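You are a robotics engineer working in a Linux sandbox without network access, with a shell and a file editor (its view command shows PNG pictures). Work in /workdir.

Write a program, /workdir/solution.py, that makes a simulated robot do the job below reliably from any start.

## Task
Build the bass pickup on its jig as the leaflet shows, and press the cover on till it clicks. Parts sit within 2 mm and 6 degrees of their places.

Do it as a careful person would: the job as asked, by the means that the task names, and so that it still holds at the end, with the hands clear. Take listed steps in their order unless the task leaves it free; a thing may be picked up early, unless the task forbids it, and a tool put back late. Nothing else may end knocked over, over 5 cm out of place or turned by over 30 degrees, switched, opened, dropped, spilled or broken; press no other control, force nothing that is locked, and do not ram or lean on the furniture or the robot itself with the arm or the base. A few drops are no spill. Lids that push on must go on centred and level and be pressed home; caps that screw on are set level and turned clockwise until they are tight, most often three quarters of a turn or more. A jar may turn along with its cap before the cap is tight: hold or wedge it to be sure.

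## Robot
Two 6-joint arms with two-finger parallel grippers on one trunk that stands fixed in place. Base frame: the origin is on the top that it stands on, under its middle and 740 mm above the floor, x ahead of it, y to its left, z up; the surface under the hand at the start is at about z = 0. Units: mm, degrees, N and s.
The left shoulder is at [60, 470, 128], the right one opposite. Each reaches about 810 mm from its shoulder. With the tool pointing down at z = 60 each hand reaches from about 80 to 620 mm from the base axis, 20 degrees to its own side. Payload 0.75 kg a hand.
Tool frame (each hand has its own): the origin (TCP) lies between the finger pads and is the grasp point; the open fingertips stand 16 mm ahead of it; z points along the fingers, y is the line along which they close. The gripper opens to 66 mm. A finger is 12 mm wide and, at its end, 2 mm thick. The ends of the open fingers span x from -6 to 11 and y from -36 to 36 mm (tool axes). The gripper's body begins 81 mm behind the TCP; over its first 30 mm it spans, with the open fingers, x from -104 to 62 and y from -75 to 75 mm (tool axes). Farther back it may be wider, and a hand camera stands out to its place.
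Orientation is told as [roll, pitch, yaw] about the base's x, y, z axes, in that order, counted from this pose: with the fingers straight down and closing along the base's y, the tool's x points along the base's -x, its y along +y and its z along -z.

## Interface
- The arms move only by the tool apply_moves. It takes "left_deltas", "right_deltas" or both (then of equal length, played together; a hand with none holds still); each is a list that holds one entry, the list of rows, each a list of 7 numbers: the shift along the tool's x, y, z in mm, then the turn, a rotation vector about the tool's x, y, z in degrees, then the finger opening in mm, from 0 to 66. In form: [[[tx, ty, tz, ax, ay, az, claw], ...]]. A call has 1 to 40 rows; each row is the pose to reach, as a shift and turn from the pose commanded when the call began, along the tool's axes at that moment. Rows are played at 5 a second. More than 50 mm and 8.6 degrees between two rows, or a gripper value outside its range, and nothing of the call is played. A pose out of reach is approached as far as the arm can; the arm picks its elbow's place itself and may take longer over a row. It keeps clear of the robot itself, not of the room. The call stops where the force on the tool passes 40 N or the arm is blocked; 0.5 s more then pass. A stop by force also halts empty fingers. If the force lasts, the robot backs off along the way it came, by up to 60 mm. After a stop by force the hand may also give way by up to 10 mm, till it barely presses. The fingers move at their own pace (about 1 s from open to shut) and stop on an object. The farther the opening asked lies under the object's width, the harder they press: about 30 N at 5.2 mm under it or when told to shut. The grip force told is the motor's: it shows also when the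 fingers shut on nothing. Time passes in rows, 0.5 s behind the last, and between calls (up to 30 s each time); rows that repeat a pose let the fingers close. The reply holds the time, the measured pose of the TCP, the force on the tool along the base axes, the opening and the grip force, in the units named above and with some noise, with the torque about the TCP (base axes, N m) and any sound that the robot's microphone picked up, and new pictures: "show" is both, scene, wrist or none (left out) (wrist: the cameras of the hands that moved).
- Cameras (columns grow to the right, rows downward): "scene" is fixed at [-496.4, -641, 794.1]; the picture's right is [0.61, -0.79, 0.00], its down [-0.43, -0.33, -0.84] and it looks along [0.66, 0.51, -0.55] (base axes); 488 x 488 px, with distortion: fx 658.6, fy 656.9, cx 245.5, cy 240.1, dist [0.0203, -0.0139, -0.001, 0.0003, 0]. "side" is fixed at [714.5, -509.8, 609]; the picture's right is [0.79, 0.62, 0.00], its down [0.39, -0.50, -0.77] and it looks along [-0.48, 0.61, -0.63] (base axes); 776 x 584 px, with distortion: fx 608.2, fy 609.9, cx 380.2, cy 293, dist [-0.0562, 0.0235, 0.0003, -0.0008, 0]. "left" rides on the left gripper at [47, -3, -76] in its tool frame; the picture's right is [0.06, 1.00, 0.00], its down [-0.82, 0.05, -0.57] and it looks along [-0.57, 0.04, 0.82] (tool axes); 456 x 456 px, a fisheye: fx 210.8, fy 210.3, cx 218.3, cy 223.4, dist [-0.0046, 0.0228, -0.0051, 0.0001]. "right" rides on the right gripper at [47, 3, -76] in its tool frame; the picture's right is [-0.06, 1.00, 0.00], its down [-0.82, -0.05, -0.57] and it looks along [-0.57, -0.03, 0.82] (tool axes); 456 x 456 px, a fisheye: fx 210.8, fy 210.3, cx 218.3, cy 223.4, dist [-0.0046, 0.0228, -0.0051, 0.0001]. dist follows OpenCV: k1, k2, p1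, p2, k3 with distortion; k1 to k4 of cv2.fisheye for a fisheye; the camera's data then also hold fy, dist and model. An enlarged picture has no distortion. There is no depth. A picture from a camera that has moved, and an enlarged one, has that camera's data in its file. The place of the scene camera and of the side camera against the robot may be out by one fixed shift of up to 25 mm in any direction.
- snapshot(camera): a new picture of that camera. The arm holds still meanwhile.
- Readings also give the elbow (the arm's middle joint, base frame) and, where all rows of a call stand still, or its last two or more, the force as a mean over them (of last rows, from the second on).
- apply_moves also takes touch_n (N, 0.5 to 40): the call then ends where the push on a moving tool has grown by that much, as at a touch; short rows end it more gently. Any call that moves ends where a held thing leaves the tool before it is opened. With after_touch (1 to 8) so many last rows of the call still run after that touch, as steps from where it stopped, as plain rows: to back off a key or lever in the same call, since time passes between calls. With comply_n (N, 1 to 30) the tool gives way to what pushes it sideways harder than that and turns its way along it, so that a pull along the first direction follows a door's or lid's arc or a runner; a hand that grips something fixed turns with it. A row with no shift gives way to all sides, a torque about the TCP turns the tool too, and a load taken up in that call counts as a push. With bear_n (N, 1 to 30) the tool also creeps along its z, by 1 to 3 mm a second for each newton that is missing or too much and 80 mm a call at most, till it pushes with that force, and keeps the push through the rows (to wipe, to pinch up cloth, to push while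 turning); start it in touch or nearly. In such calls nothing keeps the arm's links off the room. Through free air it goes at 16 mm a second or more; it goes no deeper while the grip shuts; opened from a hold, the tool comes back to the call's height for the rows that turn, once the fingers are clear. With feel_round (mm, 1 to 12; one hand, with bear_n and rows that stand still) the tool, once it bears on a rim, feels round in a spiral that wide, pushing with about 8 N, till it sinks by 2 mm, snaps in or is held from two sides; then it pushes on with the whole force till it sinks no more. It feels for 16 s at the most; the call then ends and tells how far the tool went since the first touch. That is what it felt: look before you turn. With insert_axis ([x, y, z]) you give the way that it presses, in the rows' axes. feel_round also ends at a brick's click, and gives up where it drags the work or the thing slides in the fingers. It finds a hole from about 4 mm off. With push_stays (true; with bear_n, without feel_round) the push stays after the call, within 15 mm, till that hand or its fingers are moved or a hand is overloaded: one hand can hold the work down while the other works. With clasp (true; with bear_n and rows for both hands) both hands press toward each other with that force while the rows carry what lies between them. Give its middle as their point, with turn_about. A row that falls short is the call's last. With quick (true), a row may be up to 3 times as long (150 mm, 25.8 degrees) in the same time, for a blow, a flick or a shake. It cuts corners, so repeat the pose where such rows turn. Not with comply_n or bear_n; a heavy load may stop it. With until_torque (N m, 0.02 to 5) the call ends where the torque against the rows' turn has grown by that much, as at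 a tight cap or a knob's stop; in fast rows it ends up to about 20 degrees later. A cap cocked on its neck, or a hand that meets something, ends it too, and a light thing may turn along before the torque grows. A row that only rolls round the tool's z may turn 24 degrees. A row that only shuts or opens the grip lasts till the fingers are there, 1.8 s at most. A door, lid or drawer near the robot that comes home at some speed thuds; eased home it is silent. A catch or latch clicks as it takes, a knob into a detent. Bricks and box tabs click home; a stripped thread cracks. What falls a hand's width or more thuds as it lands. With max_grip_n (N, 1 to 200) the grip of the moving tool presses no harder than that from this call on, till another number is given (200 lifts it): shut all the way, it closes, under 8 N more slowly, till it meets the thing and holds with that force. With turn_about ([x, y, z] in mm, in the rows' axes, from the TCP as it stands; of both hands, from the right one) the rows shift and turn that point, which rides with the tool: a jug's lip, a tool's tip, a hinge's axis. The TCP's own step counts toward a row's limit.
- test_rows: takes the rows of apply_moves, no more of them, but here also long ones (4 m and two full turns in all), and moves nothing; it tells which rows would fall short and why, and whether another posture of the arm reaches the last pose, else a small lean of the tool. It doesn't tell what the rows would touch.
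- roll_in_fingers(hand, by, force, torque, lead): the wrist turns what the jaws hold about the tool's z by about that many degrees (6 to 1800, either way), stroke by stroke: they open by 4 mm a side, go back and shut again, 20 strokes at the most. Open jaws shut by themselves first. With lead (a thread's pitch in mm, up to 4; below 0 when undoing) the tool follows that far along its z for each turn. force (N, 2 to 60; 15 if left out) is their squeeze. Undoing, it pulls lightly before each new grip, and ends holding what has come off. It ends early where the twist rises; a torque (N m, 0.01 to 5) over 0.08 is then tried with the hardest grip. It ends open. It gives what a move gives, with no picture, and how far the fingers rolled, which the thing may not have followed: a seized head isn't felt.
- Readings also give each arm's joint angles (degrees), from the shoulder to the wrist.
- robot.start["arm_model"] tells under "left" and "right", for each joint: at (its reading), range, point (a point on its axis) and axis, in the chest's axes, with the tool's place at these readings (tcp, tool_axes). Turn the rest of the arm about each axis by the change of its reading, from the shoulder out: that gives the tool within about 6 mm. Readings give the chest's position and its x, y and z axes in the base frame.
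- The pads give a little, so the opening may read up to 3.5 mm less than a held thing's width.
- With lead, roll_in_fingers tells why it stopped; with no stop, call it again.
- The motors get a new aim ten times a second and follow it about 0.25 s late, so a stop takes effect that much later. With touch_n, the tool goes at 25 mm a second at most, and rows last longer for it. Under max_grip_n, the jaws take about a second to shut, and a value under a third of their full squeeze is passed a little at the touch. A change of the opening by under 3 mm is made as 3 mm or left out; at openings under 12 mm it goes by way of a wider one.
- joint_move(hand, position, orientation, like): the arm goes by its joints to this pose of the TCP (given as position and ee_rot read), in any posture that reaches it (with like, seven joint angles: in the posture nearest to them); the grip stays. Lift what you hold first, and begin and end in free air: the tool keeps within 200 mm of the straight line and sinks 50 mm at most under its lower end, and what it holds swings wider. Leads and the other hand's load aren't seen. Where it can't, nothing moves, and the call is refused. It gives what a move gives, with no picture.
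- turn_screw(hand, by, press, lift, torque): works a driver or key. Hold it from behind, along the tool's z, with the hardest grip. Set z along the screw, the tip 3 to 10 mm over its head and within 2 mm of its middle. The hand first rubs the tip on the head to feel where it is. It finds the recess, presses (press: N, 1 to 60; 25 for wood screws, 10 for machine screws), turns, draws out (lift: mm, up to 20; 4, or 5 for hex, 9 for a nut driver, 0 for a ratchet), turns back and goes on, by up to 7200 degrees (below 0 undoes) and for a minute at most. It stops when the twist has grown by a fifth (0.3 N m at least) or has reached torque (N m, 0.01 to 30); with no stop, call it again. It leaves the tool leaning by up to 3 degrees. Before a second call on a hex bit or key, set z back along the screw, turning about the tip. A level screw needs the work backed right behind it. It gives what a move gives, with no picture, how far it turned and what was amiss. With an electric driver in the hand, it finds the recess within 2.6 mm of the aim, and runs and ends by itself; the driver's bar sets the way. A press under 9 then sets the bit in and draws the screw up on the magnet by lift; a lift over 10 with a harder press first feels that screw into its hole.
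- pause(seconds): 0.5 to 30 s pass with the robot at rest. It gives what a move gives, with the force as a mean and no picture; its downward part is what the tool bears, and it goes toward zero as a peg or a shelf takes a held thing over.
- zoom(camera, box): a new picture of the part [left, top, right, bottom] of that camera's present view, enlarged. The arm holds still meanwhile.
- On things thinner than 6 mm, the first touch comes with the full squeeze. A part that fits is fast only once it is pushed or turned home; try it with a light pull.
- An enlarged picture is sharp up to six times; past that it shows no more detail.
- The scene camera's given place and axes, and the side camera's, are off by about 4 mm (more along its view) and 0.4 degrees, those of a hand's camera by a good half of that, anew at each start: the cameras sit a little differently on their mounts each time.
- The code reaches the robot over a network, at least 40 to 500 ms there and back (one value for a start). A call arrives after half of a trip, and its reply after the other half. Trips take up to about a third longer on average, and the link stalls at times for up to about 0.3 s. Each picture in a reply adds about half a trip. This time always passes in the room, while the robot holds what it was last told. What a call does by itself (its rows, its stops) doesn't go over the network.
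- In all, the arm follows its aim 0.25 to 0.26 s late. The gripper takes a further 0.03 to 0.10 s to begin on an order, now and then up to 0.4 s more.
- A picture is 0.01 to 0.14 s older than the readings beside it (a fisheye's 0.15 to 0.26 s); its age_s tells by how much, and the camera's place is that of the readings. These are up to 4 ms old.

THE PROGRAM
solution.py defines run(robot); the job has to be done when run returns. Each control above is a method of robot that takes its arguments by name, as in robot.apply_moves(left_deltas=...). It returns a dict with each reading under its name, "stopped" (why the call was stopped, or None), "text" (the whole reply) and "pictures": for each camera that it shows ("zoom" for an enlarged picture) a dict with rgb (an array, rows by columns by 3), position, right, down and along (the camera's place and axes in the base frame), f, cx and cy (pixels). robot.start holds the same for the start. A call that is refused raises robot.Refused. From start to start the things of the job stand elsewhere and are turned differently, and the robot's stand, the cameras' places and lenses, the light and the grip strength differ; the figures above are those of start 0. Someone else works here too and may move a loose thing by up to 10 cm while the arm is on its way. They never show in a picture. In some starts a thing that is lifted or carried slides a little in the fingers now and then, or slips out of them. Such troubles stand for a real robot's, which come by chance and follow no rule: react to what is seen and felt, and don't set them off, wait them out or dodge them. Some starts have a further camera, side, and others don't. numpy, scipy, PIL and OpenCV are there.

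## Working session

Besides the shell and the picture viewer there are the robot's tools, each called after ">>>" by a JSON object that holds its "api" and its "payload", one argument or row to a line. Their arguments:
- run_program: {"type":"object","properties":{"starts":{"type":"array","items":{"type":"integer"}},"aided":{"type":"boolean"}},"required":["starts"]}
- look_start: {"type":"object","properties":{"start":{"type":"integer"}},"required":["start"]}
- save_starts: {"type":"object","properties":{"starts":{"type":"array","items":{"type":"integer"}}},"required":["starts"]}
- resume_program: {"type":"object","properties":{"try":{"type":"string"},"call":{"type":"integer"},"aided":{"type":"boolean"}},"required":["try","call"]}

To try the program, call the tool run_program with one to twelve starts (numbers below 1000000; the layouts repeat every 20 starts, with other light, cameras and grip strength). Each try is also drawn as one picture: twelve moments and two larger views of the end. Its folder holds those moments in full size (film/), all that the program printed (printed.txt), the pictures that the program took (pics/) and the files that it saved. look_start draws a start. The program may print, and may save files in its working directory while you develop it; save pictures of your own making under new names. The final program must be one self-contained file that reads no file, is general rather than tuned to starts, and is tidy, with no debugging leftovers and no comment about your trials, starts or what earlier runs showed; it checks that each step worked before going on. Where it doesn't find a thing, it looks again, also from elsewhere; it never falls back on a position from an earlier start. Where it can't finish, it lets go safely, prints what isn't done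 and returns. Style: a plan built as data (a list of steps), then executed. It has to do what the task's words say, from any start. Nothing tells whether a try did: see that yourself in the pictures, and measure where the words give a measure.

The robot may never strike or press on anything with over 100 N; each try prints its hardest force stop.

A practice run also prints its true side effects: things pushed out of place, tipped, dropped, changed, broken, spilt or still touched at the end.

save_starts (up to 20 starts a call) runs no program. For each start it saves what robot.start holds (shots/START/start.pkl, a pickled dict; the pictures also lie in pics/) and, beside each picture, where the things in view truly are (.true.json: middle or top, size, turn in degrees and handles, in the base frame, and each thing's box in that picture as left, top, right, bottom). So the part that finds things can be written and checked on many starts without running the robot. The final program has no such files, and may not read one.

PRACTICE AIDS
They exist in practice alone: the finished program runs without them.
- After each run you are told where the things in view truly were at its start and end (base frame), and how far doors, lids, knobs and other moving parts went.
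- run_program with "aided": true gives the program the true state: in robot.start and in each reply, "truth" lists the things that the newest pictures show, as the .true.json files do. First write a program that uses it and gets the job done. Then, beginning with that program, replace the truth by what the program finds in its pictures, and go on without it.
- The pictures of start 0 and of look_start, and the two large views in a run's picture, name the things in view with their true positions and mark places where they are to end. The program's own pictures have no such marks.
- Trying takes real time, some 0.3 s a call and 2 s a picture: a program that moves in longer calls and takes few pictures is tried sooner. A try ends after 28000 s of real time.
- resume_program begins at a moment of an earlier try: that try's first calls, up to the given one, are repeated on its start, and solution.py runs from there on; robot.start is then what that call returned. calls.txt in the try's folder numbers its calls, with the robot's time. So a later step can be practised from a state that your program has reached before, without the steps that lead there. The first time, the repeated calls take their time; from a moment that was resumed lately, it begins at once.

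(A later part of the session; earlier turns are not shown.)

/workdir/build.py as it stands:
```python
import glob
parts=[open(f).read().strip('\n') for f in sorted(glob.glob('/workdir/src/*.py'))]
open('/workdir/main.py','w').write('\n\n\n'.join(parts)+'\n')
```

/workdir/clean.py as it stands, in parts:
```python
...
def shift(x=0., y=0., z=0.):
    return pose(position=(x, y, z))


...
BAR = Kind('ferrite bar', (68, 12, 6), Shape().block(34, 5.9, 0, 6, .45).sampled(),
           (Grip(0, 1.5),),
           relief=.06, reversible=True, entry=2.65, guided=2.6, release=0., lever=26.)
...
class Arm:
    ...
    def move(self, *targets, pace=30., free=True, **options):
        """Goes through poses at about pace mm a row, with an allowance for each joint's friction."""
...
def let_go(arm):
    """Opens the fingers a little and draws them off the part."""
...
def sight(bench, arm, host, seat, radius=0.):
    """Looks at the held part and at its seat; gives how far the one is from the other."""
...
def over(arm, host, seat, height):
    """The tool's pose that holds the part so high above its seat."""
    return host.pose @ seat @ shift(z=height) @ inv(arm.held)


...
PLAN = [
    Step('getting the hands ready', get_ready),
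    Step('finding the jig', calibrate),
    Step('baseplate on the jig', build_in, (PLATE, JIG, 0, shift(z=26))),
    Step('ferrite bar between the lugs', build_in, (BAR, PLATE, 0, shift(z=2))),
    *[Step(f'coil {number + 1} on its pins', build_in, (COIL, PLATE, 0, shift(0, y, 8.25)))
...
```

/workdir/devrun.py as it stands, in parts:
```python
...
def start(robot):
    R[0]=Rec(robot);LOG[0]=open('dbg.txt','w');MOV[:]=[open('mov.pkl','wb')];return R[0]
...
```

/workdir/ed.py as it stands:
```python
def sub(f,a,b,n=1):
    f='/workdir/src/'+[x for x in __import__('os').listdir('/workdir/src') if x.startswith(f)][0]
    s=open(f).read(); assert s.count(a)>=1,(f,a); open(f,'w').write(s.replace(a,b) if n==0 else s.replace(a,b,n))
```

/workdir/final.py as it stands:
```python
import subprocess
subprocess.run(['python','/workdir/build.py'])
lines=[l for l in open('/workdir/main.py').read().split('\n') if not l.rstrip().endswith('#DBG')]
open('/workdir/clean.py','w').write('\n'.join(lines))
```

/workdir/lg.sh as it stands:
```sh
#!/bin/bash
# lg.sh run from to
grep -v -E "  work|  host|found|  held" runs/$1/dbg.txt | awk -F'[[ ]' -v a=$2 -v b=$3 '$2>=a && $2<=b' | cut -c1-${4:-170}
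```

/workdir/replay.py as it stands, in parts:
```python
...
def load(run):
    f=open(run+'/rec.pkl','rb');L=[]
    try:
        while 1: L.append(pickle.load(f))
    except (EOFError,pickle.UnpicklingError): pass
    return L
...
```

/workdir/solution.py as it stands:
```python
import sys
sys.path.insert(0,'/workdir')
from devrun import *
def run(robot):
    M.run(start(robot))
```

>>> {"api": "run_program", "payload": {
  "starts": [328,305,306,311,300,314,329,323]
}}

```text
start 328: the program ran to its end; ended at 1022 s after 500 calls; force stops 0; side effects: none; picture: runs/031_start328/film.png
truly, at the start (base frame, mm): pickup jig middle [295.0, -14.0, 17.0], turned 110.0 degrees; brass baseplate middle [215.0, 190.0, 26.0], turned -90.0 degrees; ferrite bar middle [275.0, 190.0, 19.0], turned -90.0 degrees; copper coil middle [329.0, -193.0, 21.0], turned -118.0 degrees; copper coil middle [364.0, -298.0, 18.0], turned -134.0 degrees; steel pole middle [150.0, -133.0, 12.0], turned 12.0 degrees; steel pole middle [248.0, -132.0, 12.0], turned -81.0 degrees; steel pole middle [389.0, -152.0, 12.0], turned -9.0 degrees; steel pole middle [185.0, -117.0, 5.0], turned 18.0 degrees; steel pole middle [242.0, -161.0, 18.0], turned -90.0 degrees; steel pole middle [242.0, -197.0, 18.0], turned -90.0 degrees; steel pole middle [235.0, -312.0, 5.0], turned 179.0 degrees; steel pole middle [284.0, -302.0, 12.0], turned 96.0 degrees; pickup cover middle [351.0, 149.0, 19.0], turned 84.0 degrees; pole block middle [270.0, -215.0, 7.0], turned -90.0 degrees; shell board middle [270.0, 190.0, 8.0], turned -90.0 degrees
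truly, at the end (base frame, mm): pickup jig middle [295.0, -14.0, 17.0], turned 110.0 degrees; brass baseplate middle [295.0, -14.0, 36.0], turned 110.0 degrees; ferrite bar middle [295.0, -13.0, 31.0], turned 110.0 degrees; copper coil middle [284.0, -19.0, 41.0], turned -70.0 degrees; copper coil middle [305.0, -11.0, 41.0], turned 110.0 degrees; steel pole middle [309.0, -19.0, 40.0], turned -145.0 degrees; steel pole middle [294.0, -45.0, 40.0], turned -55.0 degrees; steel pole middle [274.0, 8.0, 40.0], turned 96.0 degrees; steel pole middle [288.0, -27.0, 40.0], turned -21.0 degrees; steel pole middle [281.0, -9.0, 40.0], turned 52.0 degrees; steel pole middle [315.0, -37.0, 40.0], turned 22.0 degrees; steel pole middle [295.0, 16.0, 40.0], turned 5.0 degrees; steel pole middle [302.0, -1.0, 40.0], turned -144.0 degrees; pickup cover middle [295.0, -14.0, 39.0], turned -69.0 degrees; pole block middle [270.0, -215.0, 7.0], turned -90.0 degrees; shell board middle [270.0, 190.0, 8.0], turned -90.0 degrees
The pickup is built and its cover has clicked home.

start 305: the program ran to its end; ended at 1073 s after 471 calls; force stops 0; side effects: none; picture: runs/031_start305/film.png
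truly, at the start (base frame, mm): pickup jig middle [249.0, 26.0, 17.0], turned -64.0 degrees; brass baseplate middle [266.0, 223.0, 26.0], turned -81.0 degrees; ferrite bar middle [326.0, 233.0, 19.0], turned -81.0 degrees; copper coil middle [369.0, -264.0, 11.0], turned -175.0 degrees; copper coil middle [403.0, -165.0, 21.0], turned -90.0 degrees; steel pole middle [250.0, -111.0, 18.0], turned -90.0 degrees; steel pole middle [202.0, -200.0, 12.0], turned -9.0 degrees; steel pole middle [245.0, -252.0, 12.0], turned 96.0 degrees; steel pole middle [441.0, -222.0, 12.0], turned -78.0 degrees; steel pole middle [292.0, -111.0, 18.0], turned -90.0 degrees; steel pole middle [292.0, -147.0, 18.0], turned -90.0 degrees; steel pole middle [365.0, -64.0, 5.0], turned 3.0 degrees; steel pole middle [292.0, -219.0, 18.0], turned -90.0 degrees; pickup cover middle [394.0, 216.0, 19.0], turned 76.0 degrees; shell board middle [321.0, 232.0, 8.0], turned -81.0 degrees; pole block middle [320.0, -165.0, 7.0], turned -90.0 degrees
truly, at the end (base frame, mm): pickup jig middle [249.0, 26.0, 17.0], turned -64.0 degrees; brass baseplate middle [249.0, 25.0, 36.0], turned -64.0 degrees; ferrite bar middle [249.0, 25.0, 31.0], turned 116.0 degrees; copper coil middle [259.0, 30.0, 41.0], turned -64.0 degrees; copper coil middle [239.0, 20.0, 41.0], turned 116.0 degrees; steel pole middle [272.0, 5.0, 40.0], turned 120.0 degrees; steel pole middle [251.0, -5.0, 40.0], turned 95.0 degrees; steel pole middle [234.0, 29.0, 40.0], turned -105.0 degrees; steel pole middle [226.0, 46.0, 40.0], turned -17.0 degrees; steel pole middle [255.0, 39.0, 40.0], turned -30.0 degrees; steel pole middle [247.0, 56.0, 40.0], turned -28.0 degrees; steel pole middle [263.0, 22.0, 40.0], turned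 -49.0 degrees; steel pole middle [243.0, 12.0, 40.0], turned 120.0 degrees; pickup cover middle [249.0, 25.0, 39.0], turned -64.0 degrees; shell board middle [321.0, 232.0, 8.0], turned -81.0 degrees; pole block middle [320.0, -166.0, 7.0], turned -90.0 degrees
The pickup is built and its cover has clicked home.

start 306: the program ran to its end; ended at 1089 s after 487 calls; force stops 0; side effects: none; picture: runs/031_start306/film.png
truly, at the start (base frame, mm): pickup jig middle [267.0, 57.0, 17.0], turned -64.0 degrees; brass baseplate middle [265.0, 240.0, 26.0], turned -90.0 degrees; ferrite bar middle [325.0, 240.0, 19.0], turned -90.0 degrees; copper coil middle [322.0, -93.0, 21.0], turned 8.0 degrees; copper coil middle [451.0, -97.0, 11.0], turned 95.0 degrees; steel pole middle [202.0, -107.0, 12.0], turned -68.0 degrees; steel pole middle [189.0, -143.0, 5.0], turned 74.0 degrees; steel pole middle [250.0, -183.0, 18.0], turned -90.0 degrees; steel pole middle [414.0, -257.0, 12.0], turned -169.0 degrees; steel pole middle [292.0, -183.0, 18.0], turned 155.0 degrees; steel pole middle [292.0, -147.0, 18.0], turned -90.0 degrees; steel pole middle [287.0, -250.0, 12.0], turned -48.0 degrees; steel pole middle [292.0, -219.0, 18.0], turned -90.0 degrees; pickup cover middle [393.0, 240.0, 19.0], turned -90.0 degrees; pickup leaflet middle [577.0, 80.0, 133.0], turned -91.0 degrees; shell board middle [320.0, 240.0, 8.0], turned -90.0 degrees
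truly, at the end (base frame, mm): pickup jig middle [267.0, 56.0, 17.0], turned -64.0 degrees; brass baseplate middle [267.0, 56.0, 36.0], turned 116.0 degrees; ferrite bar middle [267.0, 56.0, 31.0], turned 116.0 degrees; copper coil middle [256.0, 51.0, 41.0], turned 116.0 degrees; copper coil middle [277.0, 61.0, 41.0], turned -64.0 degrees; steel pole middle [290.0, 35.0, 40.0], turned -19.0 degrees; steel pole middle [273.0, 70.0, 40.0], turned -166.0 degrees; steel pole middle [269.0, 25.0, 40.0], turned -28.0 degrees; steel pole middle [244.0, 76.0, 40.0], turned -106.0 degrees; steel pole middle [265.0, 87.0, 40.0], turned -137.0 degrees; steel pole middle [281.0, 53.0, 40.0], turned -31.0 degrees; steel pole middle [252.0, 59.0, 40.0], turned -77.0 degrees; steel pole middle [261.0, 42.0, 40.0], turned -28.0 degrees; pickup cover middle [267.0, 56.0, 39.0], turned 116.0 degrees; shell board middle [320.0, 240.0, 8.0], turned -90.0 degrees; pole block middle [319.0, -168.0, 7.0], turned -90.0 degrees
The pickup is built and its cover has clicked home.

start 311: the program ran to its end; ended at 857 s after 436 calls; force stops 0; side effects: none; picture: runs/031_start311/film.png
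truly, at the start (base frame, mm): pickup jig middle [267.0, -2.0, 17.0], turned -170.0 degrees; brass baseplate middle [257.0, 176.0, 26.0], turned -98.0 degrees; ferrite bar middle [317.0, 168.0, 19.0], turned -98.0 degrees; copper coil middle [348.0, -165.0, 21.0], turned -90.0 degrees; copper coil middle [403.0, -165.0, 21.0], turned -90.0 degrees; steel pole middle [192.0, -152.0, 12.0], turned 22.0 degrees; steel pole middle [195.0, -221.0, 12.0], turned 90.0 degrees; steel pole middle [342.0, -253.0, 12.0], turned 127.0 degrees; steel pole middle [250.0, -219.0, 18.0], turned -90.0 degrees; steel pole middle [292.0, -111.0, 18.0], turned -90.0 degrees; steel pole middle [293.0, -252.0, 12.0], turned -76.0 degrees; steel pole middle [292.0, -183.0, 18.0], turned -90.0 degrees; steel pole middle [292.0, -219.0, 18.0], turned -90.0 degrees; pickup cover middle [421.0, 182.0, 17.0], turned 87.0 degrees; pole block middle [320.0, -165.0, 7.0], turned -90.0 degrees; shell board middle [312.0, 169.0, 8.0], turned -98.0 degrees
truly, at the end (base frame, mm): pickup jig middle [267.0, -2.0, 17.0], turned -170.0 degrees; brass baseplate middle [267.0, -2.0, 36.0], turned -170.0 degrees; ferrite bar middle [268.0, -2.0, 31.0], turned 9.0 degrees; copper coil middle [265.0, 9.0, 41.0], turned 10.0 degrees; copper coil middle [269.0, -14.0, 41.0], turned -170.0 degrees; steel pole middle [260.0, -15.0, 40.0], turned 23.0 degrees; steel pole middle [255.0, 7.0, 40.0], turned -85.0 degrees; steel pole middle [293.0, 13.0, 40.0], turned 113.0 degrees; steel pole middle [237.0, 4.0, 40.0], turned -86.0 degrees; steel pole middle [241.0, -18.0, 40.0], turned -85.0 degrees; steel pole middle [274.0, 10.0, 40.0], turned 57.0 degrees; steel pole middle [278.0, -12.0, 40.0], turned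 -85.0 degrees; steel pole middle [297.0, -9.0, 40.0], turned -176.0 degrees; pickup cover middle [267.0, -2.0, 39.0], turned -170.0 degrees; pole block middle [319.0, -166.0, 7.0], turned -90.0 degrees; shell board middle [312.0, 169.0, 8.0], turned -98.0 degrees
The pickup is built and its cover has clicked home.

start 300: the program ran to its end; ended at 837 s after 446 calls; force stops 0; side effects: none; picture: runs/031_start300/film.png
truly, at the start (base frame, mm): pickup jig middle [287.0, 44.0, 17.0], turned 171.0 degrees; brass baseplate middle [258.0, 247.0, 26.0], turned -92.0 degrees; ferrite bar middle [318.0, 245.0, 19.0], turned -92.0 degrees; copper coil middle [373.0, -137.0, 21.0], turned 169.0 degrees; copper coil middle [447.0, -228.0, 7.0], turned 93.0 degrees; steel pole middle [265.0, -78.0, 12.0], turned -70.0 degrees; steel pole middle [331.0, -81.0, 12.0], turned 27.0 degrees; steel pole middle [227.0, -81.0, 12.0], turned 100.0 degrees; steel pole middle [250.0, -257.0, 12.0], turned -74.0 degrees; steel pole middle [292.0, -111.0, 18.0], turned -90.0 degrees; steel pole middle [292.0, -147.0, 18.0], turned -90.0 degrees; steel pole middle [292.0, -183.0, 18.0], turned -90.0 degrees; steel pole middle [292.0, -219.0, 18.0], turned -90.0 degrees; pickup cover middle [372.0, 217.0, 19.0], turned -106.0 degrees; pickup leaflet middle [564.0, 44.0, 133.0], turned -92.0 degrees; shell board middle [313.0, 245.0, 8.0], turned -92.0 degrees
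truly, at the end (base frame, mm): pickup jig middle [287.0, 44.0, 17.0], turned 171.0 degrees; brass baseplate middle [287.0, 44.0, 36.0], turned -9.0 degrees; ferrite bar middle [285.0, 44.0, 31.0], turned -9.0 degrees; copper coil middle [285.0, 32.0, 41.0], turned 172.0 degrees; copper coil middle [288.0, 55.0, 41.0], turned -9.0 degrees; steel pole middle [313.0, 28.0, 40.0], turned -118.0 degrees; steel pole middle [294.0, 31.0, 40.0], turned -18.0 degrees; steel pole middle [276.0, 34.0, 40.0], turned 98.0 degrees; steel pole middle [260.0, 59.0, 40.0], turned -144.0 degrees; steel pole middle [257.0, 37.0, 40.0], turned -37.0 degrees; steel pole middle [316.0, 51.0, 40.0], turned -38.0 degrees; steel pole middle [298.0, 54.0, 40.0], turned -37.0 degrees; steel pole middle [279.0, 56.0, 40.0], turned -38.0 degrees; pickup cover middle [287.0, 44.0, 39.0], turned -8.0 degrees; shell board middle [313.0, 245.0, 8.0], turned -92.0 degrees; pole block middle [320.0, -165.0, 7.0], turned -90.0 degrees
The pickup is built and its cover has clicked home.

start 314: the program ran to its end; ended at 1150 s after 506 calls; force stops 0; side effects: none; picture: runs/031_start314/film.png
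truly, at the start (base frame, mm): pickup jig middle [275.0, 25.0, 17.0], turned -98.0 degrees; brass baseplate middle [270.0, 232.0, 26.0], turned -95.0 degrees; ferrite bar middle [330.0, 227.0, 19.0], turned -95.0 degrees; copper coil middle [348.0, -165.0, 21.0], turned -90.0 degrees; copper coil middle [409.0, -220.0, 21.0], turned 132.0 degrees; steel pole middle [198.0, -194.0, 12.0], turned 44.0 degrees; steel pole middle [208.0, -246.0, 12.0], turned 21.0 degrees; steel pole middle [193.0, -98.0, 12.0], turned 99.0 degrees; steel pole middle [250.0, -219.0, 18.0], turned -90.0 degrees; steel pole middle [292.0, -111.0, 18.0], turned -90.0 degrees; steel pole middle [308.0, -253.0, 12.0], turned -83.0 degrees; steel pole middle [292.0, -183.0, 18.0], turned -90.0 degrees; steel pole middle [259.0, -263.0, 5.0], turned -5.0 degrees; pickup cover middle [409.0, 275.0, 19.0], turned -108.0 degrees; shell board middle [325.0, 227.0, 8.0], turned -95.0 degrees; pole block middle [320.0, -165.0, 7.0], turned -90.0 degrees
truly, at the end (base frame, mm): pickup jig middle [275.0, 25.0, 17.0], turned -98.0 degrees; brass baseplate middle [275.0, 25.0, 36.0], turned -98.0 degrees; ferrite bar middle [275.0, 25.0, 31.0], turned -98.0 degrees; copper coil middle [264.0, 26.0, 41.0], turned -98.0 degrees; copper coil middle [287.0, 23.0, 41.0], turned 82.0 degrees; steel pole middle [291.0, 51.0, 40.0], turned 127.0 degrees; steel pole middle [263.0, 17.0, 40.0], turned 66.0 degrees; steel pole middle [286.0, 14.0, 40.0], turned -172.0 degrees; steel pole middle [260.0, -2.0, 40.0], turned 83.0 degrees; steel pole middle [283.0, -5.0, 40.0], turned 110.0 degrees; steel pole middle [265.0, 36.0, 40.0], turned -82.0 degrees; steel pole middle [288.0, 33.0, 40.0], turned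 -37.0 degrees; steel pole middle [267.0, 55.0, 40.0], turned -85.0 degrees; pickup cover middle [275.0, 25.0, 39.0], turned -98.0 degrees; shell board middle [325.0, 227.0, 8.0], turned -95.0 degrees; pole block middle [320.0, -165.0, 7.0], turned -90.0 degrees
The pickup is built and its cover has clicked home.

start 329: the program ran to its end; ended at 1068 s after 515 calls; force stops 0; side effects: none; picture: runs/031_start329/film.png
truly, at the start (base frame, mm): pickup jig middle [287.0, 39.0, 17.0], turned -168.0 degrees; brass baseplate middle [206.0, 229.0, 26.0], turned -91.0 degrees; ferrite bar middle [266.0, 228.0, 19.0], turned -91.0 degrees; copper coil middle [326.0, -119.0, 21.0], turned 163.0 degrees; copper coil middle [377.0, -209.0, 21.0], turned 76.0 degrees; steel pole middle [178.0, -72.0, 12.0], turned -104.0 degrees; steel pole middle [392.0, -76.0, 12.0], turned 178.0 degrees; steel pole middle [144.0, -226.0, 12.0], turned -6.0 degrees; steel pole middle [162.0, -252.0, 12.0], turned -3.0 degrees; steel pole middle [242.0, -111.0, 18.0], turned -90.0 degrees; steel pole middle [219.0, -247.0, 12.0], turned 151.0 degrees; steel pole middle [252.0, -262.0, 5.0], turned -4.0 degrees; steel pole middle [242.0, -219.0, 18.0], turned -90.0 degrees; pickup cover middle [351.0, 304.0, 17.0], turned -101.0 degrees; pickup leaflet middle [533.0, 28.0, 133.0], turned -90.0 degrees; shell board middle [261.0, 228.0, 8.0], turned -91.0 degrees
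truly, at the end (base frame, mm): pickup jig middle [287.0, 37.0, 17.0], turned -169.0 degrees; brass baseplate middle [287.0, 37.0, 36.0], turned -169.0 degrees; copper coil middle [284.0, 48.0, 41.0], turned 11.0 degrees; copper coil middle [289.0, 26.0, 41.0], turned 12.0 degrees; steel pole middle [257.0, 43.0, 40.0], turned -3.0 degrees; steel pole middle [275.0, 46.0, 40.0], turned -113.0 degrees; steel pole middle [298.0, 27.0, 40.0], turned -123.0 degrees; steel pole middle [317.0, 31.0, 40.0], turned -157.0 degrees; steel pole middle [294.0, 50.0, 40.0], turned -48.0 degrees; steel pole middle [261.0, 20.0, 40.0], turned 107.0 degrees; steel pole middle [279.0, 24.0, 40.0], turned -31.0 degrees; steel pole middle [312.0, 54.0, 40.0], turned -18.0 degrees; pickup cover middle [287.0, 37.0, 39.0], turned -169.0 degrees; shell board middle [261.0, 228.0, 8.0], turned -91.0 degrees; pole block middle [270.0, -166.0, 7.0], turned -90.0 degrees
cover over the coils: the cover is not where it was seen
The pickup is built and its cover has clicked home.

start 323: the program ran to its end; ended at 987 s after 505 calls; force stops 0; side effects: none; picture: runs/031_start323/film.png
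truly, at the start (base frame, mm): pickup jig middle [239.0, 53.0, 17.0], turned 129.0 degrees; brass baseplate middle [265.0, 240.0, 26.0], turned -90.0 degrees; ferrite bar middle [325.0, 240.0, 19.0], turned -90.0 degrees; copper coil middle [348.0, -165.0, 21.0], turned -90.0 degrees; copper coil middle [229.0, -251.0, 18.0], turned -107.0 degrees; steel pole middle [274.0, -77.0, 12.0], turned -25.0 degrees; steel pole middle [311.0, -78.0, 12.0], turned 176.0 degrees; steel pole middle [438.0, -201.0, 12.0], turned -162.0 degrees; steel pole middle [443.0, -252.0, 12.0], turned -42.0 degrees; steel pole middle [292.0, -111.0, 18.0], turned -90.0 degrees; steel pole middle [345.0, -79.0, 12.0], turned 27.0 degrees; steel pole middle [292.0, -183.0, 18.0], turned -90.0 degrees; steel pole middle [292.0, -219.0, 18.0], turned -90.0 degrees; pickup cover middle [448.0, 305.0, 16.0], turned -19.0 degrees; pickup leaflet middle [569.0, -8.0, 133.0], turned -93.0 degrees; pole block middle [320.0, -165.0, 7.0], turned -90.0 degrees
truly, at the end (base frame, mm): pickup jig middle [239.0, 53.0, 17.0], turned 129.0 degrees; brass baseplate middle [239.0, 53.0, 36.0], turned 129.0 degrees; ferrite bar middle [239.0, 53.0, 31.0], turned 129.0 degrees; copper coil middle [230.0, 45.0, 41.0], turned 129.0 degrees; copper coil middle [248.0, 59.0, 41.0], turned 129.0 degrees; steel pole middle [248.0, 23.0, 40.0], turned -152.0 degrees; steel pole middle [236.0, 38.0, 40.0], turned 120.0 degrees; steel pole middle [242.0, 67.0, 40.0], turned -129.0 degrees; steel pole middle [230.0, 81.0, 40.0], turned 21.0 degrees; steel pole middle [224.0, 52.0, 40.0], turned -20.0 degrees; steel pole middle [212.0, 67.0, 40.0], turned 2.0 degrees; steel pole middle [266.0, 38.0, 40.0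], turned -20.0 degrees; steel pole middle [254.0, 52.0, 40.0], turned -20.0 degrees; pickup cover middle [239.0, 53.0, 39.0], turned -51.0 degrees; shell board middle [320.0, 240.0, 8.0], turned -90.0 degrees; pole block middle [320.0, -165.0, 7.0], turned -90.0 degrees
baseplate on the jig: the left arm did not get there: stopped in row 4 (left hand): the held thing left the tool; the commanded pose is now the measured one
The pickup is built and its cover has clicked home.
```

```bash
cd /workdir; ls runs/031_start329 | grep -v "^[oks][0-9]" ; ls runs/031_start329/film | head -30; grep "CHECK ferrite\|SETBACK" runs/031_start3*/dbg.txt | cut -c1-200; ./lg.sh 031_start323 110 150
```

```text
calls.txt
dbg.txt
film
film.png
mov.pkl
pics
printed.txt
rec.pkl
solution.py
00_0s.png
01_42s.png
02_87s.png
03_115s.png
04_166s.png
05_261s.png
06_361s.png
07_496s.png
08_688s.png
09_815s.png
10_957s.png
11_1068s.png
runs/031_start300/dbg.txt:[176 360s] CHECK ferrite bar 0.89 [ 1.38  0.48 -0.36 -0.07  0.04  0.03]
runs/031_start305/dbg.txt:[165 379s] CHECK ferrite bar 0.85 [-0.15 -0.22 -0.45  0.07 -0.39 -0.14]
runs/031_start306/dbg.txt:[163 372s] CHECK ferrite bar 0.92 [-0.04 -0.36 -0.8   0.07 -0.17  0.01]
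runs/031_start311/dbg.txt:[170 360s] CHECK ferrite bar 0.76 [ 0.1  -0.09 -0.04  0.25  0.08 -0.17]
runs/031_start314/dbg.txt:[169 393s] CHECK ferrite bar 0.86 [ 0.44 -0.31 -0.46 -0.03  0.06 -0.19]
runs/031_start323/dbg.txt:[127 272s] SETBACK baseplate on the jig the left arm did not get there: stopped in row 4 (left hand): the held thing left the tool; the commanded pose is now the measured one
runs/031_start323/dbg.txt:[232 487s] CHECK ferrite bar 0.83 [ 0.22 -0.02 -0.57  0.01 -0.4   0.05]
runs/031_start328/dbg.txt:[180 380s] CHECK ferrite bar 0.92 [ 0.96  0.13 -0.47  0.03  0.1  -0.19]
runs/031_start329/dbg.txt:[167 347s] CHECK ferrite bar 0.83 [ 1.6  -0.18  0.03  0.02 -0.16  0.13]
runs/031_start329/dbg.txt:[419 878s] SETBACK cover over the coils the cover is not where it was seen
[118 222s] PLAN baseplate left cost 9.0 final True tool [0.  0.  3.5 0.  0.  0. ] open 61 from [263.05 241.14  24.91] to [238.02  53.74  26.  ]
[121 260s] measure baseplate 0.82 [ 0.6   0.47  0.13 -0.15  0.55 -0.49]
[124 266s] at grasp [ 0.61  0.07 -0.21 -0.03  0.03  0.09]
[125 268s] closed 50.2 [-0.1   0.47  1.19 -0.03  0.03 -0.21]
[127 272s] !! stopped in row 4 (left hand): the held thing left the tool; the commanded pose is now the measured one ['t: 272.0', "left joints allow a turn about the tool
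[127 272s] SETBACK baseplate on the jig the left arm did not get there: stopped in row 4 (left hand): the held thing left the tool; the commanded pose is now the measured
```

View /workdir/runs/031_start329/film.png

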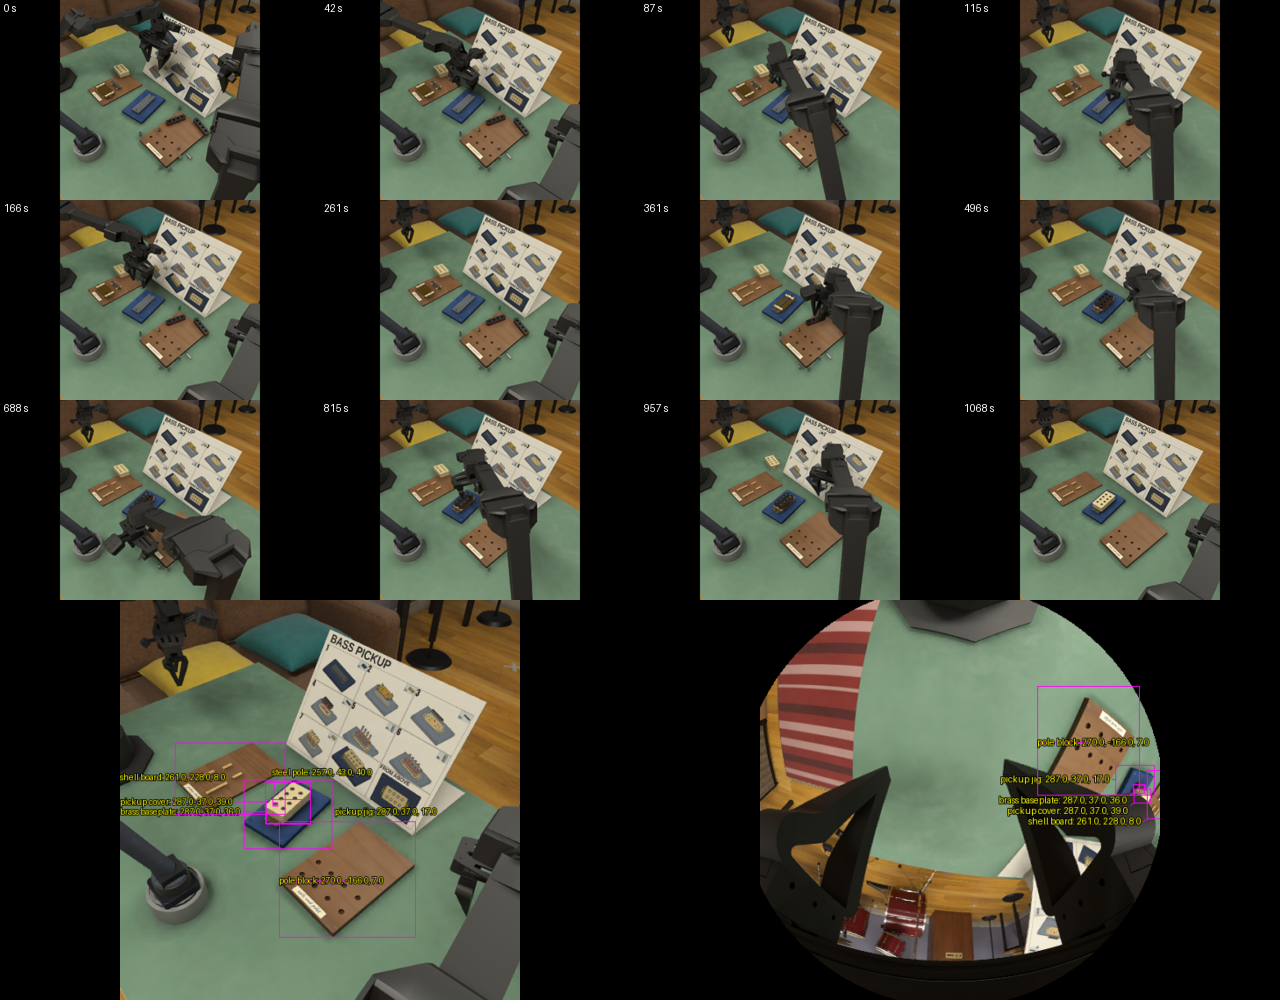

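```bash
cd /workdir; for d in runs/03[01]_* runs/026_* runs/023_*; do echo -n "${d:5} "; awk '/PLAN ferrite/{on=1} on&&/ sight /{s=$0} on&&/CHECK ferrite/{sub(/.*sight /,"",s); sub(/ F .*/,"",s); c=$0; sub(/.*bar /,"",c); print s, " => ", c; exit}' $d/dbg.txt; done | sed 's/  */ /g'; grep -h "CHECK baseplate" runs/03[01]_*/dbg.txt | cut -d' ' -f5- | sed 's/  */ /g'; ./lg.sh 031_start329 145 168 150
```

```text
030_start302 [-0.37 -0.24 0.03 0.08 0.42 0.19] => 0.88 [ 0.55 0.06 -0.58 -0.02 -0.04 -0.08]
030_start303 [ 0.74 -0.21 0.32 -0.05 -0.24 0.03] => 0.89 [-0.28 -0.21 -0.58 0.03 -0.46 0.06]
030_start308 [ 1.62 -0.11 0.3 -0.17 0.05 0.2 ] => 0.9 [-0.45 0.09 -0.72 -0.05 -0.2 -0.11]
030_start309 [ 0.65 0.23 0.82 -0.01 -0.01 0.03] => 0.84 [ 0.38 0.04 -0.31 -0.09 0.28 -0.11]
030_start310 [1.45 0.19 0.96 0.29 0.29 0.17] => 0.86 [ 1.16 0.26 -0.02 -0.2 -0.13 -0.05]
030_start312 [ 1.11 0.11 0.99 -0.09 -0.28 -0.13] => 0.91 [-1.31 -0.13 -0.28 0.1 0.24 -0.23]
030_start313 [0.92 0.15 0.53 0.02 0.24 0.19] => 0.83 [ 0.91 -0.28 0.22 0.08 0.05 0.38]
030_start319 [ 0.94 0.2 0.98 0.42 -0.06 0.05] => 0.9 [-0.61 -0.17 -0.02 0.08 0.36 -0.13]
031_start300 [ 0.7 0.64 1.94 -0.19 0.47 0.1 ] => 0.89 [ 1.38 0.48 -0.36 -0.07 0.04 0.03]
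031_start305 [ 0.02 0.22 -0.64 0.03 0.34 -0.19] => 0.85 [-0.15 -0.22 -0.45 0.07 -0.39 -0.14]
031_start306 [-0.48 -0.03 -0.29 0.08 0.09 -0.02] => 0.92 [-0.04 -0.36 -0.8 0.07 -0.17 0.01]
031_start311 [-1.53 -0.41 2.24 0.17 0.09 0.15] => 0.76 [ 0.1 -0.09 -0.04 0.25 0.08 -0.17]
031_start314 [ 0.92 -0.03 -0.09 -0.08 0. -0.37] => 0.86 [ 0.44 -0.31 -0.46 -0.03 0.06 -0.19]
031_start323 [-0.69 0.24 -0.2 0.24 -0.03 0.13] => 0.83 [ 0.22 -0.02 -0.57 0.01 -0.4 0.05]
031_start328 [ 0.27 -0.09 0.87 -0.03 0. 0.15] => 0.92 [ 0.96 0.13 -0.47 0.03 0.1 -0.19]
031_start329 [-1.06 -0.42 0.18 -0.33 0.35 -0.57] => 0.83 [ 1.6 -0.18 0.03 0.02 -0.16 0.13]
026_start100 [ 1.29 -0.36 0.14 0.33 0.08 0.1 ] => 0.77 [ 0.48 0.32 -0.27 -0.19 -0. -0.04]
026_start102 [-0.45 0.27 -0.03 -0.39 0.54 0.03] => 0.93 [ 0.1 -0.4 -0.47 -0.04 0.05 -0.14]
026_start103 [ 0.33 -0.11 0.66 0.03 -0.41 0.22] => 0.87 [-0.19 0.12 -0.39 0.05 -0.31 0.05]
026_start105 [ 0.24 0.25 -0.73 0.07 -0.47 0.06] => 0.83 [ 0.92 -0.44 -0.47 0.17 -0.05 -0.05]
026_start106 [-0.67 0.2 -0.09 0.27 0.15 0.09] => 0.89 [-0.14 -0.21 -0.27 -0.18 -0.41 0.08]
026_start113 [ 0.05 -0.01 0.69 0.47 0.13 -0.01] => 0.86 [ 0.63 -0.06 -0.62 0.03 0.27 -0.02]
023_start17 [-0.01 0.13 0.34 -0.03 0.01 0.02] => 0.73 [-0.98 -0.32 -0.18 -1.59 0.32 0.1 ]
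023_start19 [-0.83 -0.22 -0.17 -0.52 0.45 -0.1 ] => 0.75 [-1.22 -0.35 -0.9 4.12 0.67 -0.49]
023_start21 [-0.98 0.22 -0.24 0.03 0.26 -0.01] => 0.85 [-0.06 -0.16 0.09 1.88 0.1 -0.04]
023_start24 [ 0.15 -0.23 0.26 -0.22 0.31 -0.13] => 0.78 [ 0.02 -0.05 -0.47 -1.82 -0.11 0.06]
023_start27 [ 1.08 -0.35 0.21 -0.02 0.03 -0.26] => 0.86 [ 1.2 0.31 -0.17 4.03 -0.1 0.05]
023_start35 [-0.89 0.05 -0.38 -0.19 -0. 0.04] => 0.84 [ 0.08 -0.18 -0.41 -2.74 0.18 -0.11]
023_start38 [ 0.97 0.25 -0.22 0.16 -0.48 0.12] => 0.85 [-0.96 -0.17 -0.31 4.1 -0.18 0.13]
023_start48 [0.14 0.02 2.1 0.04 0.41 0.02] => 0.92 [ 0.74 0.1 -0.15 3.32 -0.06 -0.04]
0.78 [ 0.59 0.33 0.21 0.01 -0.28 -0. ]
0.8 [ 0.12 -0.13 0.23 0.04 -0.2 -0.18]
0.74 [ 0.35 0.19 0.54 -0.14 -0.29 0.23]
0.87 [-0.57 0.25 -0.03 0.11 0.06 0.02]
0.8 [-0.19 -0.09 0.3 0.05 0.21 -0.07]
0.77 [-0.7 0.21 0.2 0.15 0.23 0.08]
0.76 [-0.27 -0.35 0.2 0. 0.07 0.08]
0.78 [ 0.03 0.11 0.12 -0.02 -0.23 -0.05]
0.79 [-0.01 0.37 0.43 -0.1 0.42 -0.01]
0.82 [ 0.19 -0.27 -0.13 0.04 -0.15 0. ]
0.71 [ 0.7 -0.16 0.73 0.03 -0.55 -0.23]
0.8 [-0.53 -0.18 0.34 0.08 0.22 -0.04]
0.79 [ 0.03 -0.23 0. 0.01 0.19 -0.04]
0.81 [ 0.17 -0.08 0.09 0.09 -0.19 -0.11]
0.78 [ 2.28 -0.14 2.06 -0.38 -0.5 -0.04]
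0.77 [ 0.87 0.26 0.33 -0.08 -0.24 -0.01]
0.86 [-0.48 0.19 -0.13 0.14 0.09 0.04]
[147 310s] at grasp [ 0.65 -0.38 -0.42 -0.03  0.13 -0.08]
[148 312s] closed 10.8 [ 0.54 -0.27 -0.41  0.07  0.03 -0.17]
[152 319s] sight [-2.05 -0.43 28.7  -0.01 -0.08  0.1 ] F [ 0.5 -1.2  2.7]
[155 323s] sight [-0.27 -0.84  7.95  0.28  0.09  0.26] F [-6.4 10.4 -1.4]
[157 325s] sight [ 0.28 -1.75  2.9  -0.24 -0.08  0.23] F [ 0.  -1.   8.6]
[159 332s] sight [-1.06 -0.42  0.18 -0.33  0.35 -0.57] F [ 2.9 -4.5  1.8]
[159 332s] IN ferrite bar
[159 332s] release 0.0
[167 347s] CHECK ferrite bar 0.83 [ 1.6  -0.18  0.03  0.02 -0.16  0.13]
[167 347s] DONE ferrite bar between the lugs
[167 347s] PLAN coil right cost 4.27 final True tool [  0.    0.   -7.5   0.  -20.    0. ] open 32 from [ 326.7  -120.81   20.62] to [286.42  49.27  3
```

```bash
cd /workdir; cat > e5.py <<'E'
from ed import sub
sub('k_', '''def seat_part(''', '''def centre_lengthwise(bench, arm, host, seat, height):
    """Slides a held part that has play along its length to the middle of its seat."""
    aside = 0.
    for _ in range(5):
        along = sight(bench, arm, host, seat)[0]
        if abs(along) < .6:
            break
        aside -= .4 * along
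        arm.move(over(arm, host, seat @ shift(aside), height), pace=2.5, free=False)


def seat_part(''')
sub('k_', '''    arm.load.pose = host.pose @ seat
    let_go(arm)
''', '''    if kind is BAR:
        centre_lengthwise(bench, arm, host, seat, height)
    arm.load.pose = host.pose @ seat
    let_go(arm)
''')
E
python e5.py; python final.py; python unused.py; awk 'length>120{print FILENAME": "FNR": "length}' clean.py
cat > part.py <<'E'
import sys
sys.path.insert(0,'/workdir')
from devrun import *
def run(robot):
    M.PLAN[4:]=[]
    M.run(start(robot))
E
cp part.py solution.py
```

```text
never read: ['_', '__init__']
undefined: {'setback'}
unused imports set()
```

>>> {"api": "run_program", "payload": {
  "starts": [300,329,312,310]
}}

```text
start 300: the program ran to its end; ended at 361 s after 174 calls; force stops 0; side effects: none; picture: runs/032_start300/film.png
truly, at the start (base frame, mm): pickup jig middle [287.0, 44.0, 17.0], turned 171.0 degrees; brass baseplate middle [258.0, 247.0, 26.0], turned -92.0 degrees; ferrite bar middle [318.0, 245.0, 19.0], turned -92.0 degrees; copper coil middle [373.0, -137.0, 21.0], turned 169.0 degrees; copper coil middle [447.0, -228.0, 7.0], turned 93.0 degrees; steel pole middle [265.0, -78.0, 12.0], turned -70.0 degrees; steel pole middle [331.0, -81.0, 12.0], turned 27.0 degrees; steel pole middle [227.0, -81.0, 12.0], turned 100.0 degrees; steel pole middle [250.0, -257.0, 12.0], turned -74.0 degrees; steel pole middle [292.0, -111.0, 18.0], turned -90.0 degrees; steel pole middle [292.0, -147.0, 18.0], turned -90.0 degrees; steel pole middle [292.0, -183.0, 18.0], turned -90.0 degrees; steel pole middle [292.0, -219.0, 18.0], turned -90.0 degrees; pickup cover middle [372.0, 217.0, 19.0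], turned -106.0 degrees; pickup leaflet middle [564.0, 44.0, 133.0], turned -92.0 degrees; shell board middle [313.0, 245.0, 8.0], turned -92.0 degrees
truly, at the end (base frame, mm): pickup jig middle [287.0, 44.0, 17.0], turned 171.0 degrees; brass baseplate middle [287.0, 44.0, 36.0], turned -9.0 degrees; ferrite bar middle [287.0, 43.0, 31.0], turned -9.0 degrees; copper coil middle [373.0, -137.0, 21.0], turned 169.0 degrees; copper coil middle [447.0, -228.0, 7.0], turned 93.0 degrees; steel pole middle [265.0, -78.0, 12.0], turned -70.0 degrees; steel pole middle [331.0, -81.0, 12.0], turned 27.0 degrees; steel pole middle [227.0, -81.0, 12.0], turned 100.0 degrees; steel pole middle [250.0, -257.0, 12.0], turned -74.0 degrees; steel pole middle [292.0, -111.0, 18.0], turned -90.0 degrees; steel pole middle [292.0, -147.0, 18.0], turned -90.0 degrees; steel pole middle [292.0, -183.0, 18.0], turned -90.0 degrees; steel pole middle [292.0, -219.0, 18.0], turned -90.0 degrees; pickup cover middle [372.0, 217.0, 19.0], turned -106.0 degrees; shell board middle [313.0, 245.0, 8.0], turned -92.0 degrees; pole block middle [320.0, -165.0, 7.0], turned -90.0 degrees
The pickup is built and its cover has clicked home.

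start 329: the program ran to its end; ended at 347 s after 168 calls; force stops 0; side effects: none; picture: runs/032_start329/film.png
truly, at the start (base frame, mm): pickup jig middle [287.0, 39.0, 17.0], turned -168.0 degrees; brass baseplate middle [206.0, 229.0, 26.0], turned -91.0 degrees; ferrite bar middle [266.0, 228.0, 19.0], turned -91.0 degrees; copper coil middle [326.0, -119.0, 21.0], turned 163.0 degrees; copper coil middle [377.0, -209.0, 21.0], turned 76.0 degrees; steel pole middle [178.0, -72.0, 12.0], turned -104.0 degrees; steel pole middle [392.0, -76.0, 12.0], turned 178.0 degrees; steel pole middle [144.0, -226.0, 12.0], turned -6.0 degrees; steel pole middle [162.0, -252.0, 12.0], turned -3.0 degrees; steel pole middle [242.0, -111.0, 18.0], turned -90.0 degrees; steel pole middle [219.0, -247.0, 12.0], turned 151.0 degrees; steel pole middle [252.0, -262.0, 5.0], turned -4.0 degrees; steel pole middle [242.0, -219.0, 18.0], turned -90.0 degrees; pickup cover middle [351.0, 304.0, 17.0], turned -101.0 degrees; pickup leaflet middle [533.0, 28.0, 133.0], turned -90.0 degrees; shell board middle [261.0, 228.0, 8.0], turned -91.0 degrees
truly, at the end (base frame, mm): pickup jig middle [287.0, 39.0, 17.0], turned -168.0 degrees; brass baseplate middle [287.0, 39.0, 36.0], turned -168.0 degrees; ferrite bar middle [286.0, 39.0, 31.0], turned -167.0 degrees; copper coil middle [326.0, -119.0, 21.0], turned 163.0 degrees; copper coil middle [377.0, -209.0, 21.0], turned 76.0 degrees; steel pole middle [178.0, -72.0, 12.0], turned -104.0 degrees; steel pole middle [392.0, -76.0, 12.0], turned 178.0 degrees; steel pole middle [144.0, -226.0, 12.0], turned -6.0 degrees; steel pole middle [162.0, -252.0, 12.0], turned -3.0 degrees; steel pole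 middle [242.0, -111.0, 18.0], turned -90.0 degrees; steel pole middle [219.0, -247.0, 12.0], turned 151.0 degrees; steel pole middle [252.0, -262.0, 5.0], turned -4.0 degrees; steel pole middle [242.0, -219.0, 18.0], turned -90.0 degrees; pickup cover middle [351.0, 304.0, 17.0], turned -101.0 degrees; shell board middle [261.0, 228.0, 8.0], turned -91.0 degrees; pole block middle [270.0, -165.0, 7.0], turned -90.0 degrees
The pickup is built and its cover has clicked home.

start 312: the program ran to its end; ended at 341 s after 171 calls; force stops 0; side effects: none; picture: runs/032_start312/film.png
truly, at the start (base frame, mm): pickup jig middle [374.0, 16.0, 17.0], turned -90.0 degrees; brass baseplate middle [265.0, 190.0, 26.0], turned -90.0 degrees; ferrite bar middle [325.0, 190.0, 19.0], turned -90.0 degrees; copper coil middle [336.0, -170.0, 21.0], turned 93.0 degrees; copper coil middle [396.0, -307.0, 16.0], turned -131.0 degrees; steel pole middle [195.0, -282.0, 12.0], turned 40.0 degrees; steel pole middle [250.0, -197.0, 18.0], turned -90.0 degrees; steel pole middle [250.0, -233.0, 18.0], turned -90.0 degrees; steel pole middle [234.0, -307.0, 12.0], turned 67.0 degrees; steel pole middle [292.0, -161.0, 18.0], turned -90.0 degrees; steel pole middle [292.0, -197.0, 18.0], turned -90.0 degrees; steel pole middle [292.0, -233.0, 18.0], turned -90.0 degrees; steel pole middle [292.0, -269.0, 18.0], turned -90.0 degrees; pickup cover middle [415.0, 278.0, 17.0], turned -123.0 degrees; shell board middle [320.0, 190.0, 8.0], turned -90.0 degrees; pickup leaflet middle [587.0, -9.0, 133.0], turned -90.0 degrees
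truly, at the end (base frame, mm): pickup jig middle [374.0, 16.0, 17.0], turned -90.0 degrees; brass baseplate middle [374.0, 16.0, 36.0], turned -90.0 degrees; ferrite bar middle [373.0, 17.0, 31.0], turned 90.0 degrees; copper coil middle [336.0, -170.0, 21.0], turned 93.0 degrees; copper coil middle [396.0, -307.0, 16.0], turned -131.0 degrees; steel pole middle [195.0, -282.0, 12.0], turned 40.0 degrees; steel pole middle [250.0, -197.0, 18.0], turned -90.0 degrees; steel pole middle [250.0, -233.0, 18.0], turned -90.0 degrees; steel pole middle [234.0, -307.0, 12.0], turned 67.0 degrees; steel pole middle [292.0, -161.0, 18.0], turned -90.0 degrees; steel pole middle [292.0, -197.0, 18.0], turned -90.0 degrees; steel pole middle [292.0, -233.0, 18.0], turned -90.0 degrees; steel pole middle [292.0, -269.0, 18.0], turned -90.0 degrees; pickup cover middle [415.0, 278.0, 17.0], turned -123.0 degrees; pole block middle [320.0, -215.0, 7.0], turned -90.0 degrees; shell board middle [320.0, 190.0, 8.0], turned -90.0 degrees
The pickup is built and its cover has clicked home.

start 310: the program ran to its end; ended at 378 s after 184 calls; force stops 0; side effects: none; picture: runs/032_start310/film.png
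truly, at the start (base frame, mm): pickup jig middle [288.0, 85.0, 17.0], turned 177.0 degrees; brass baseplate middle [215.0, 240.0, 26.0], turned -90.0 degrees; ferrite bar middle [275.0, 240.0, 19.0], turned -90.0 degrees; copper coil middle [318.0, -155.0, 21.0], turned -89.0 degrees; copper coil middle [353.0, -165.0, 21.0], turned -90.0 degrees; steel pole middle [146.0, -251.0, 12.0], turned -131.0 degrees; steel pole middle [143.0, -100.0, 12.0], turned -88.0 degrees; steel pole middle [232.0, -77.0, 12.0], turned 143.0 degrees; steel pole middle [180.0, -260.0, 5.0], turned 19.0 degrees; steel pole middle [242.0, -111.0, 18.0], turned -90.0 degrees; steel pole middle [293.0, -252.0, 12.0], turned -61.0 degrees; steel pole middle [242.0, -183.0, 18.0], turned -90.0 degrees; steel pole middle [242.0, -219.0, 18.0], turned -90.0 degrees; pickup cover middle [353.0, 253.0, 19.0], turned 121.0 degrees; pickup leaflet middle [522.0, -48.0, 133.0], turned -86.0 degrees; shell board middle [270.0, 240.0, 8.0], turned -90.0 degrees
truly, at the end (base frame, mm): pickup jig middle [288.0, 85.0, 17.0], turned 177.0 degrees; brass baseplate middle [288.0, 85.0, 36.0], turned -3.0 degrees; ferrite bar middle [287.0, 85.0, 31.0], turned -3.0 degrees; copper coil middle [318.0, -155.0, 21.0], turned -89.0 degrees; copper coil middle [353.0, -165.0, 21.0], turned -90.0 degrees; steel pole middle [146.0, -251.0, 12.0], turned -131.0 degrees; steel pole middle [143.0, -100.0, 12.0], turned -88.0 degrees; steel pole middle [232.0, -77.0, 12.0], turned 143.0 degrees; steel pole middle [180.0, -260.0, 5.0], turned 19.0 degrees; steel pole middle [242.0, -111.0, 18.0], turned -90.0 degrees; steel pole middle [293.0, -252.0, 12.0], turned -61.0 degrees; steel pole middle [242.0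, -183.0, 18.0], turned -90.0 degrees; steel pole middle [242.0, -219.0, 18.0], turned -90.0 degrees; pickup cover middle [353.0, 253.0, 19.0], turned 121.0 degrees; shell board middle [270.0, 240.0, 8.0], turned -90.0 degrees; pole block middle [270.0, -165.0, 7.0], turned -90.0 degrees
The pickup is built and its cover has clicked home.
```

```bash
cd /workdir; for d in runs/032_*; do echo $d; awk '/IN ferrite/{on=1} on&&/ sight |CHECK/{print}' $d/dbg.txt | sed 's/  */ /g'; done
```

```text
runs/032_start300
[165 341s] sight [ 0.37 0.16 0.73 -0.12 -0.26 0.13] F [ 5.3 -9.7 -0.6]
[172 354s] CHECK ferrite bar 0.85 [ 0.51 0.42 -0.29 -0.15 -0.18 0.11]
runs/032_start310
[166 349s] sight [ 1.31 0.31 0.66 -0. 0.42 0.16] F [-4.5 7.6 -0.4]
[168 351s] sight [ 1.6 0.28 0.83 -0.07 0.44 0.09] F [-5.1 7.9 -1.2]
[170 353s] sight [1.63 0.3 0.87 0.1 0.43 0.16] F [-5.3 10. 0.7]
[172 355s] sight [ 1.53 0.31 1.07 -0.17 0.29 0.23] F [-5.2 9.3 1.4]
[174 356s] sight [ 1.28 0.32 1.07 -0.22 0.47 0.23] F [-4.6 7.8 1.3]
[182 371s] CHECK ferrite bar 0.82 [ 1.05 0.11 -0.02 -0.2 -0.14 -0.12]
runs/032_start312
[162 322s] sight [ 0.02 -0.26 0.76 -0.55 0.2 0.1 ] F [-1.6 -0.1 -3.8]
[169 333s] CHECK ferrite bar 0.87 [ 0.6 0.18 -0.37 0.01 -0.13 0.06]
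runs/032_start329
[157 325s] sight [-1.05 0.44 0.33 0.54 0.13 0.01] F [ 4.7 -6.6 -2.4]
[159 327s] sight [-0.11 -0.28 0.92 -0.04 0.25 0.01] F [ 3.8 -10.3 -0.9]
[166 340s] CHECK ferrite bar 0.86 [-0.52 -0.38 -0.37 -0.02 0.33 -0.04]
```

```bash
cd /workdir; python - <<'E'
from ed import sub
sub('k_', "aside -= .4 * along", "aside -= .7 * along")
E
python final.py; python unused.py; cp clean.py solution.py; cp clean.py solution_033.py; grep -n "open(\|import \|pickle\|workdir\|#DBG" solution.py; python -c "import solution; print([s.title for s in solution.PLAN])"
```

```text
never read: ['_', '__init__']
undefined: {'setback'}
unused imports set()
8:import itertools
9:from dataclasses import dataclass, replace
10:from functools import cached_property
12:import cv2
13:import numpy as np
14:from numpy.linalg import inv
15:from scipy import fft
16:from scipy.optimize import least_squares
17:from scipy.spatial.transform import Rotation
['getting the hands ready', 'finding the jig', 'baseplate on the jig', 'ferrite bar between the lugs', 'coil 1 on its pins', 'coil 2 on its pins', 'pole 1 in coil 1', 'pole 2 in coil 1', 'pole 3 in coil 1', 'pole 4 in coil 1', 'pole 1 in coil 2', 'pole 2 in coil 2', 'pole 3 in coil 2', 'pole 4 in coil 2', 'cover over the coils', 'pressing the cover home']
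```

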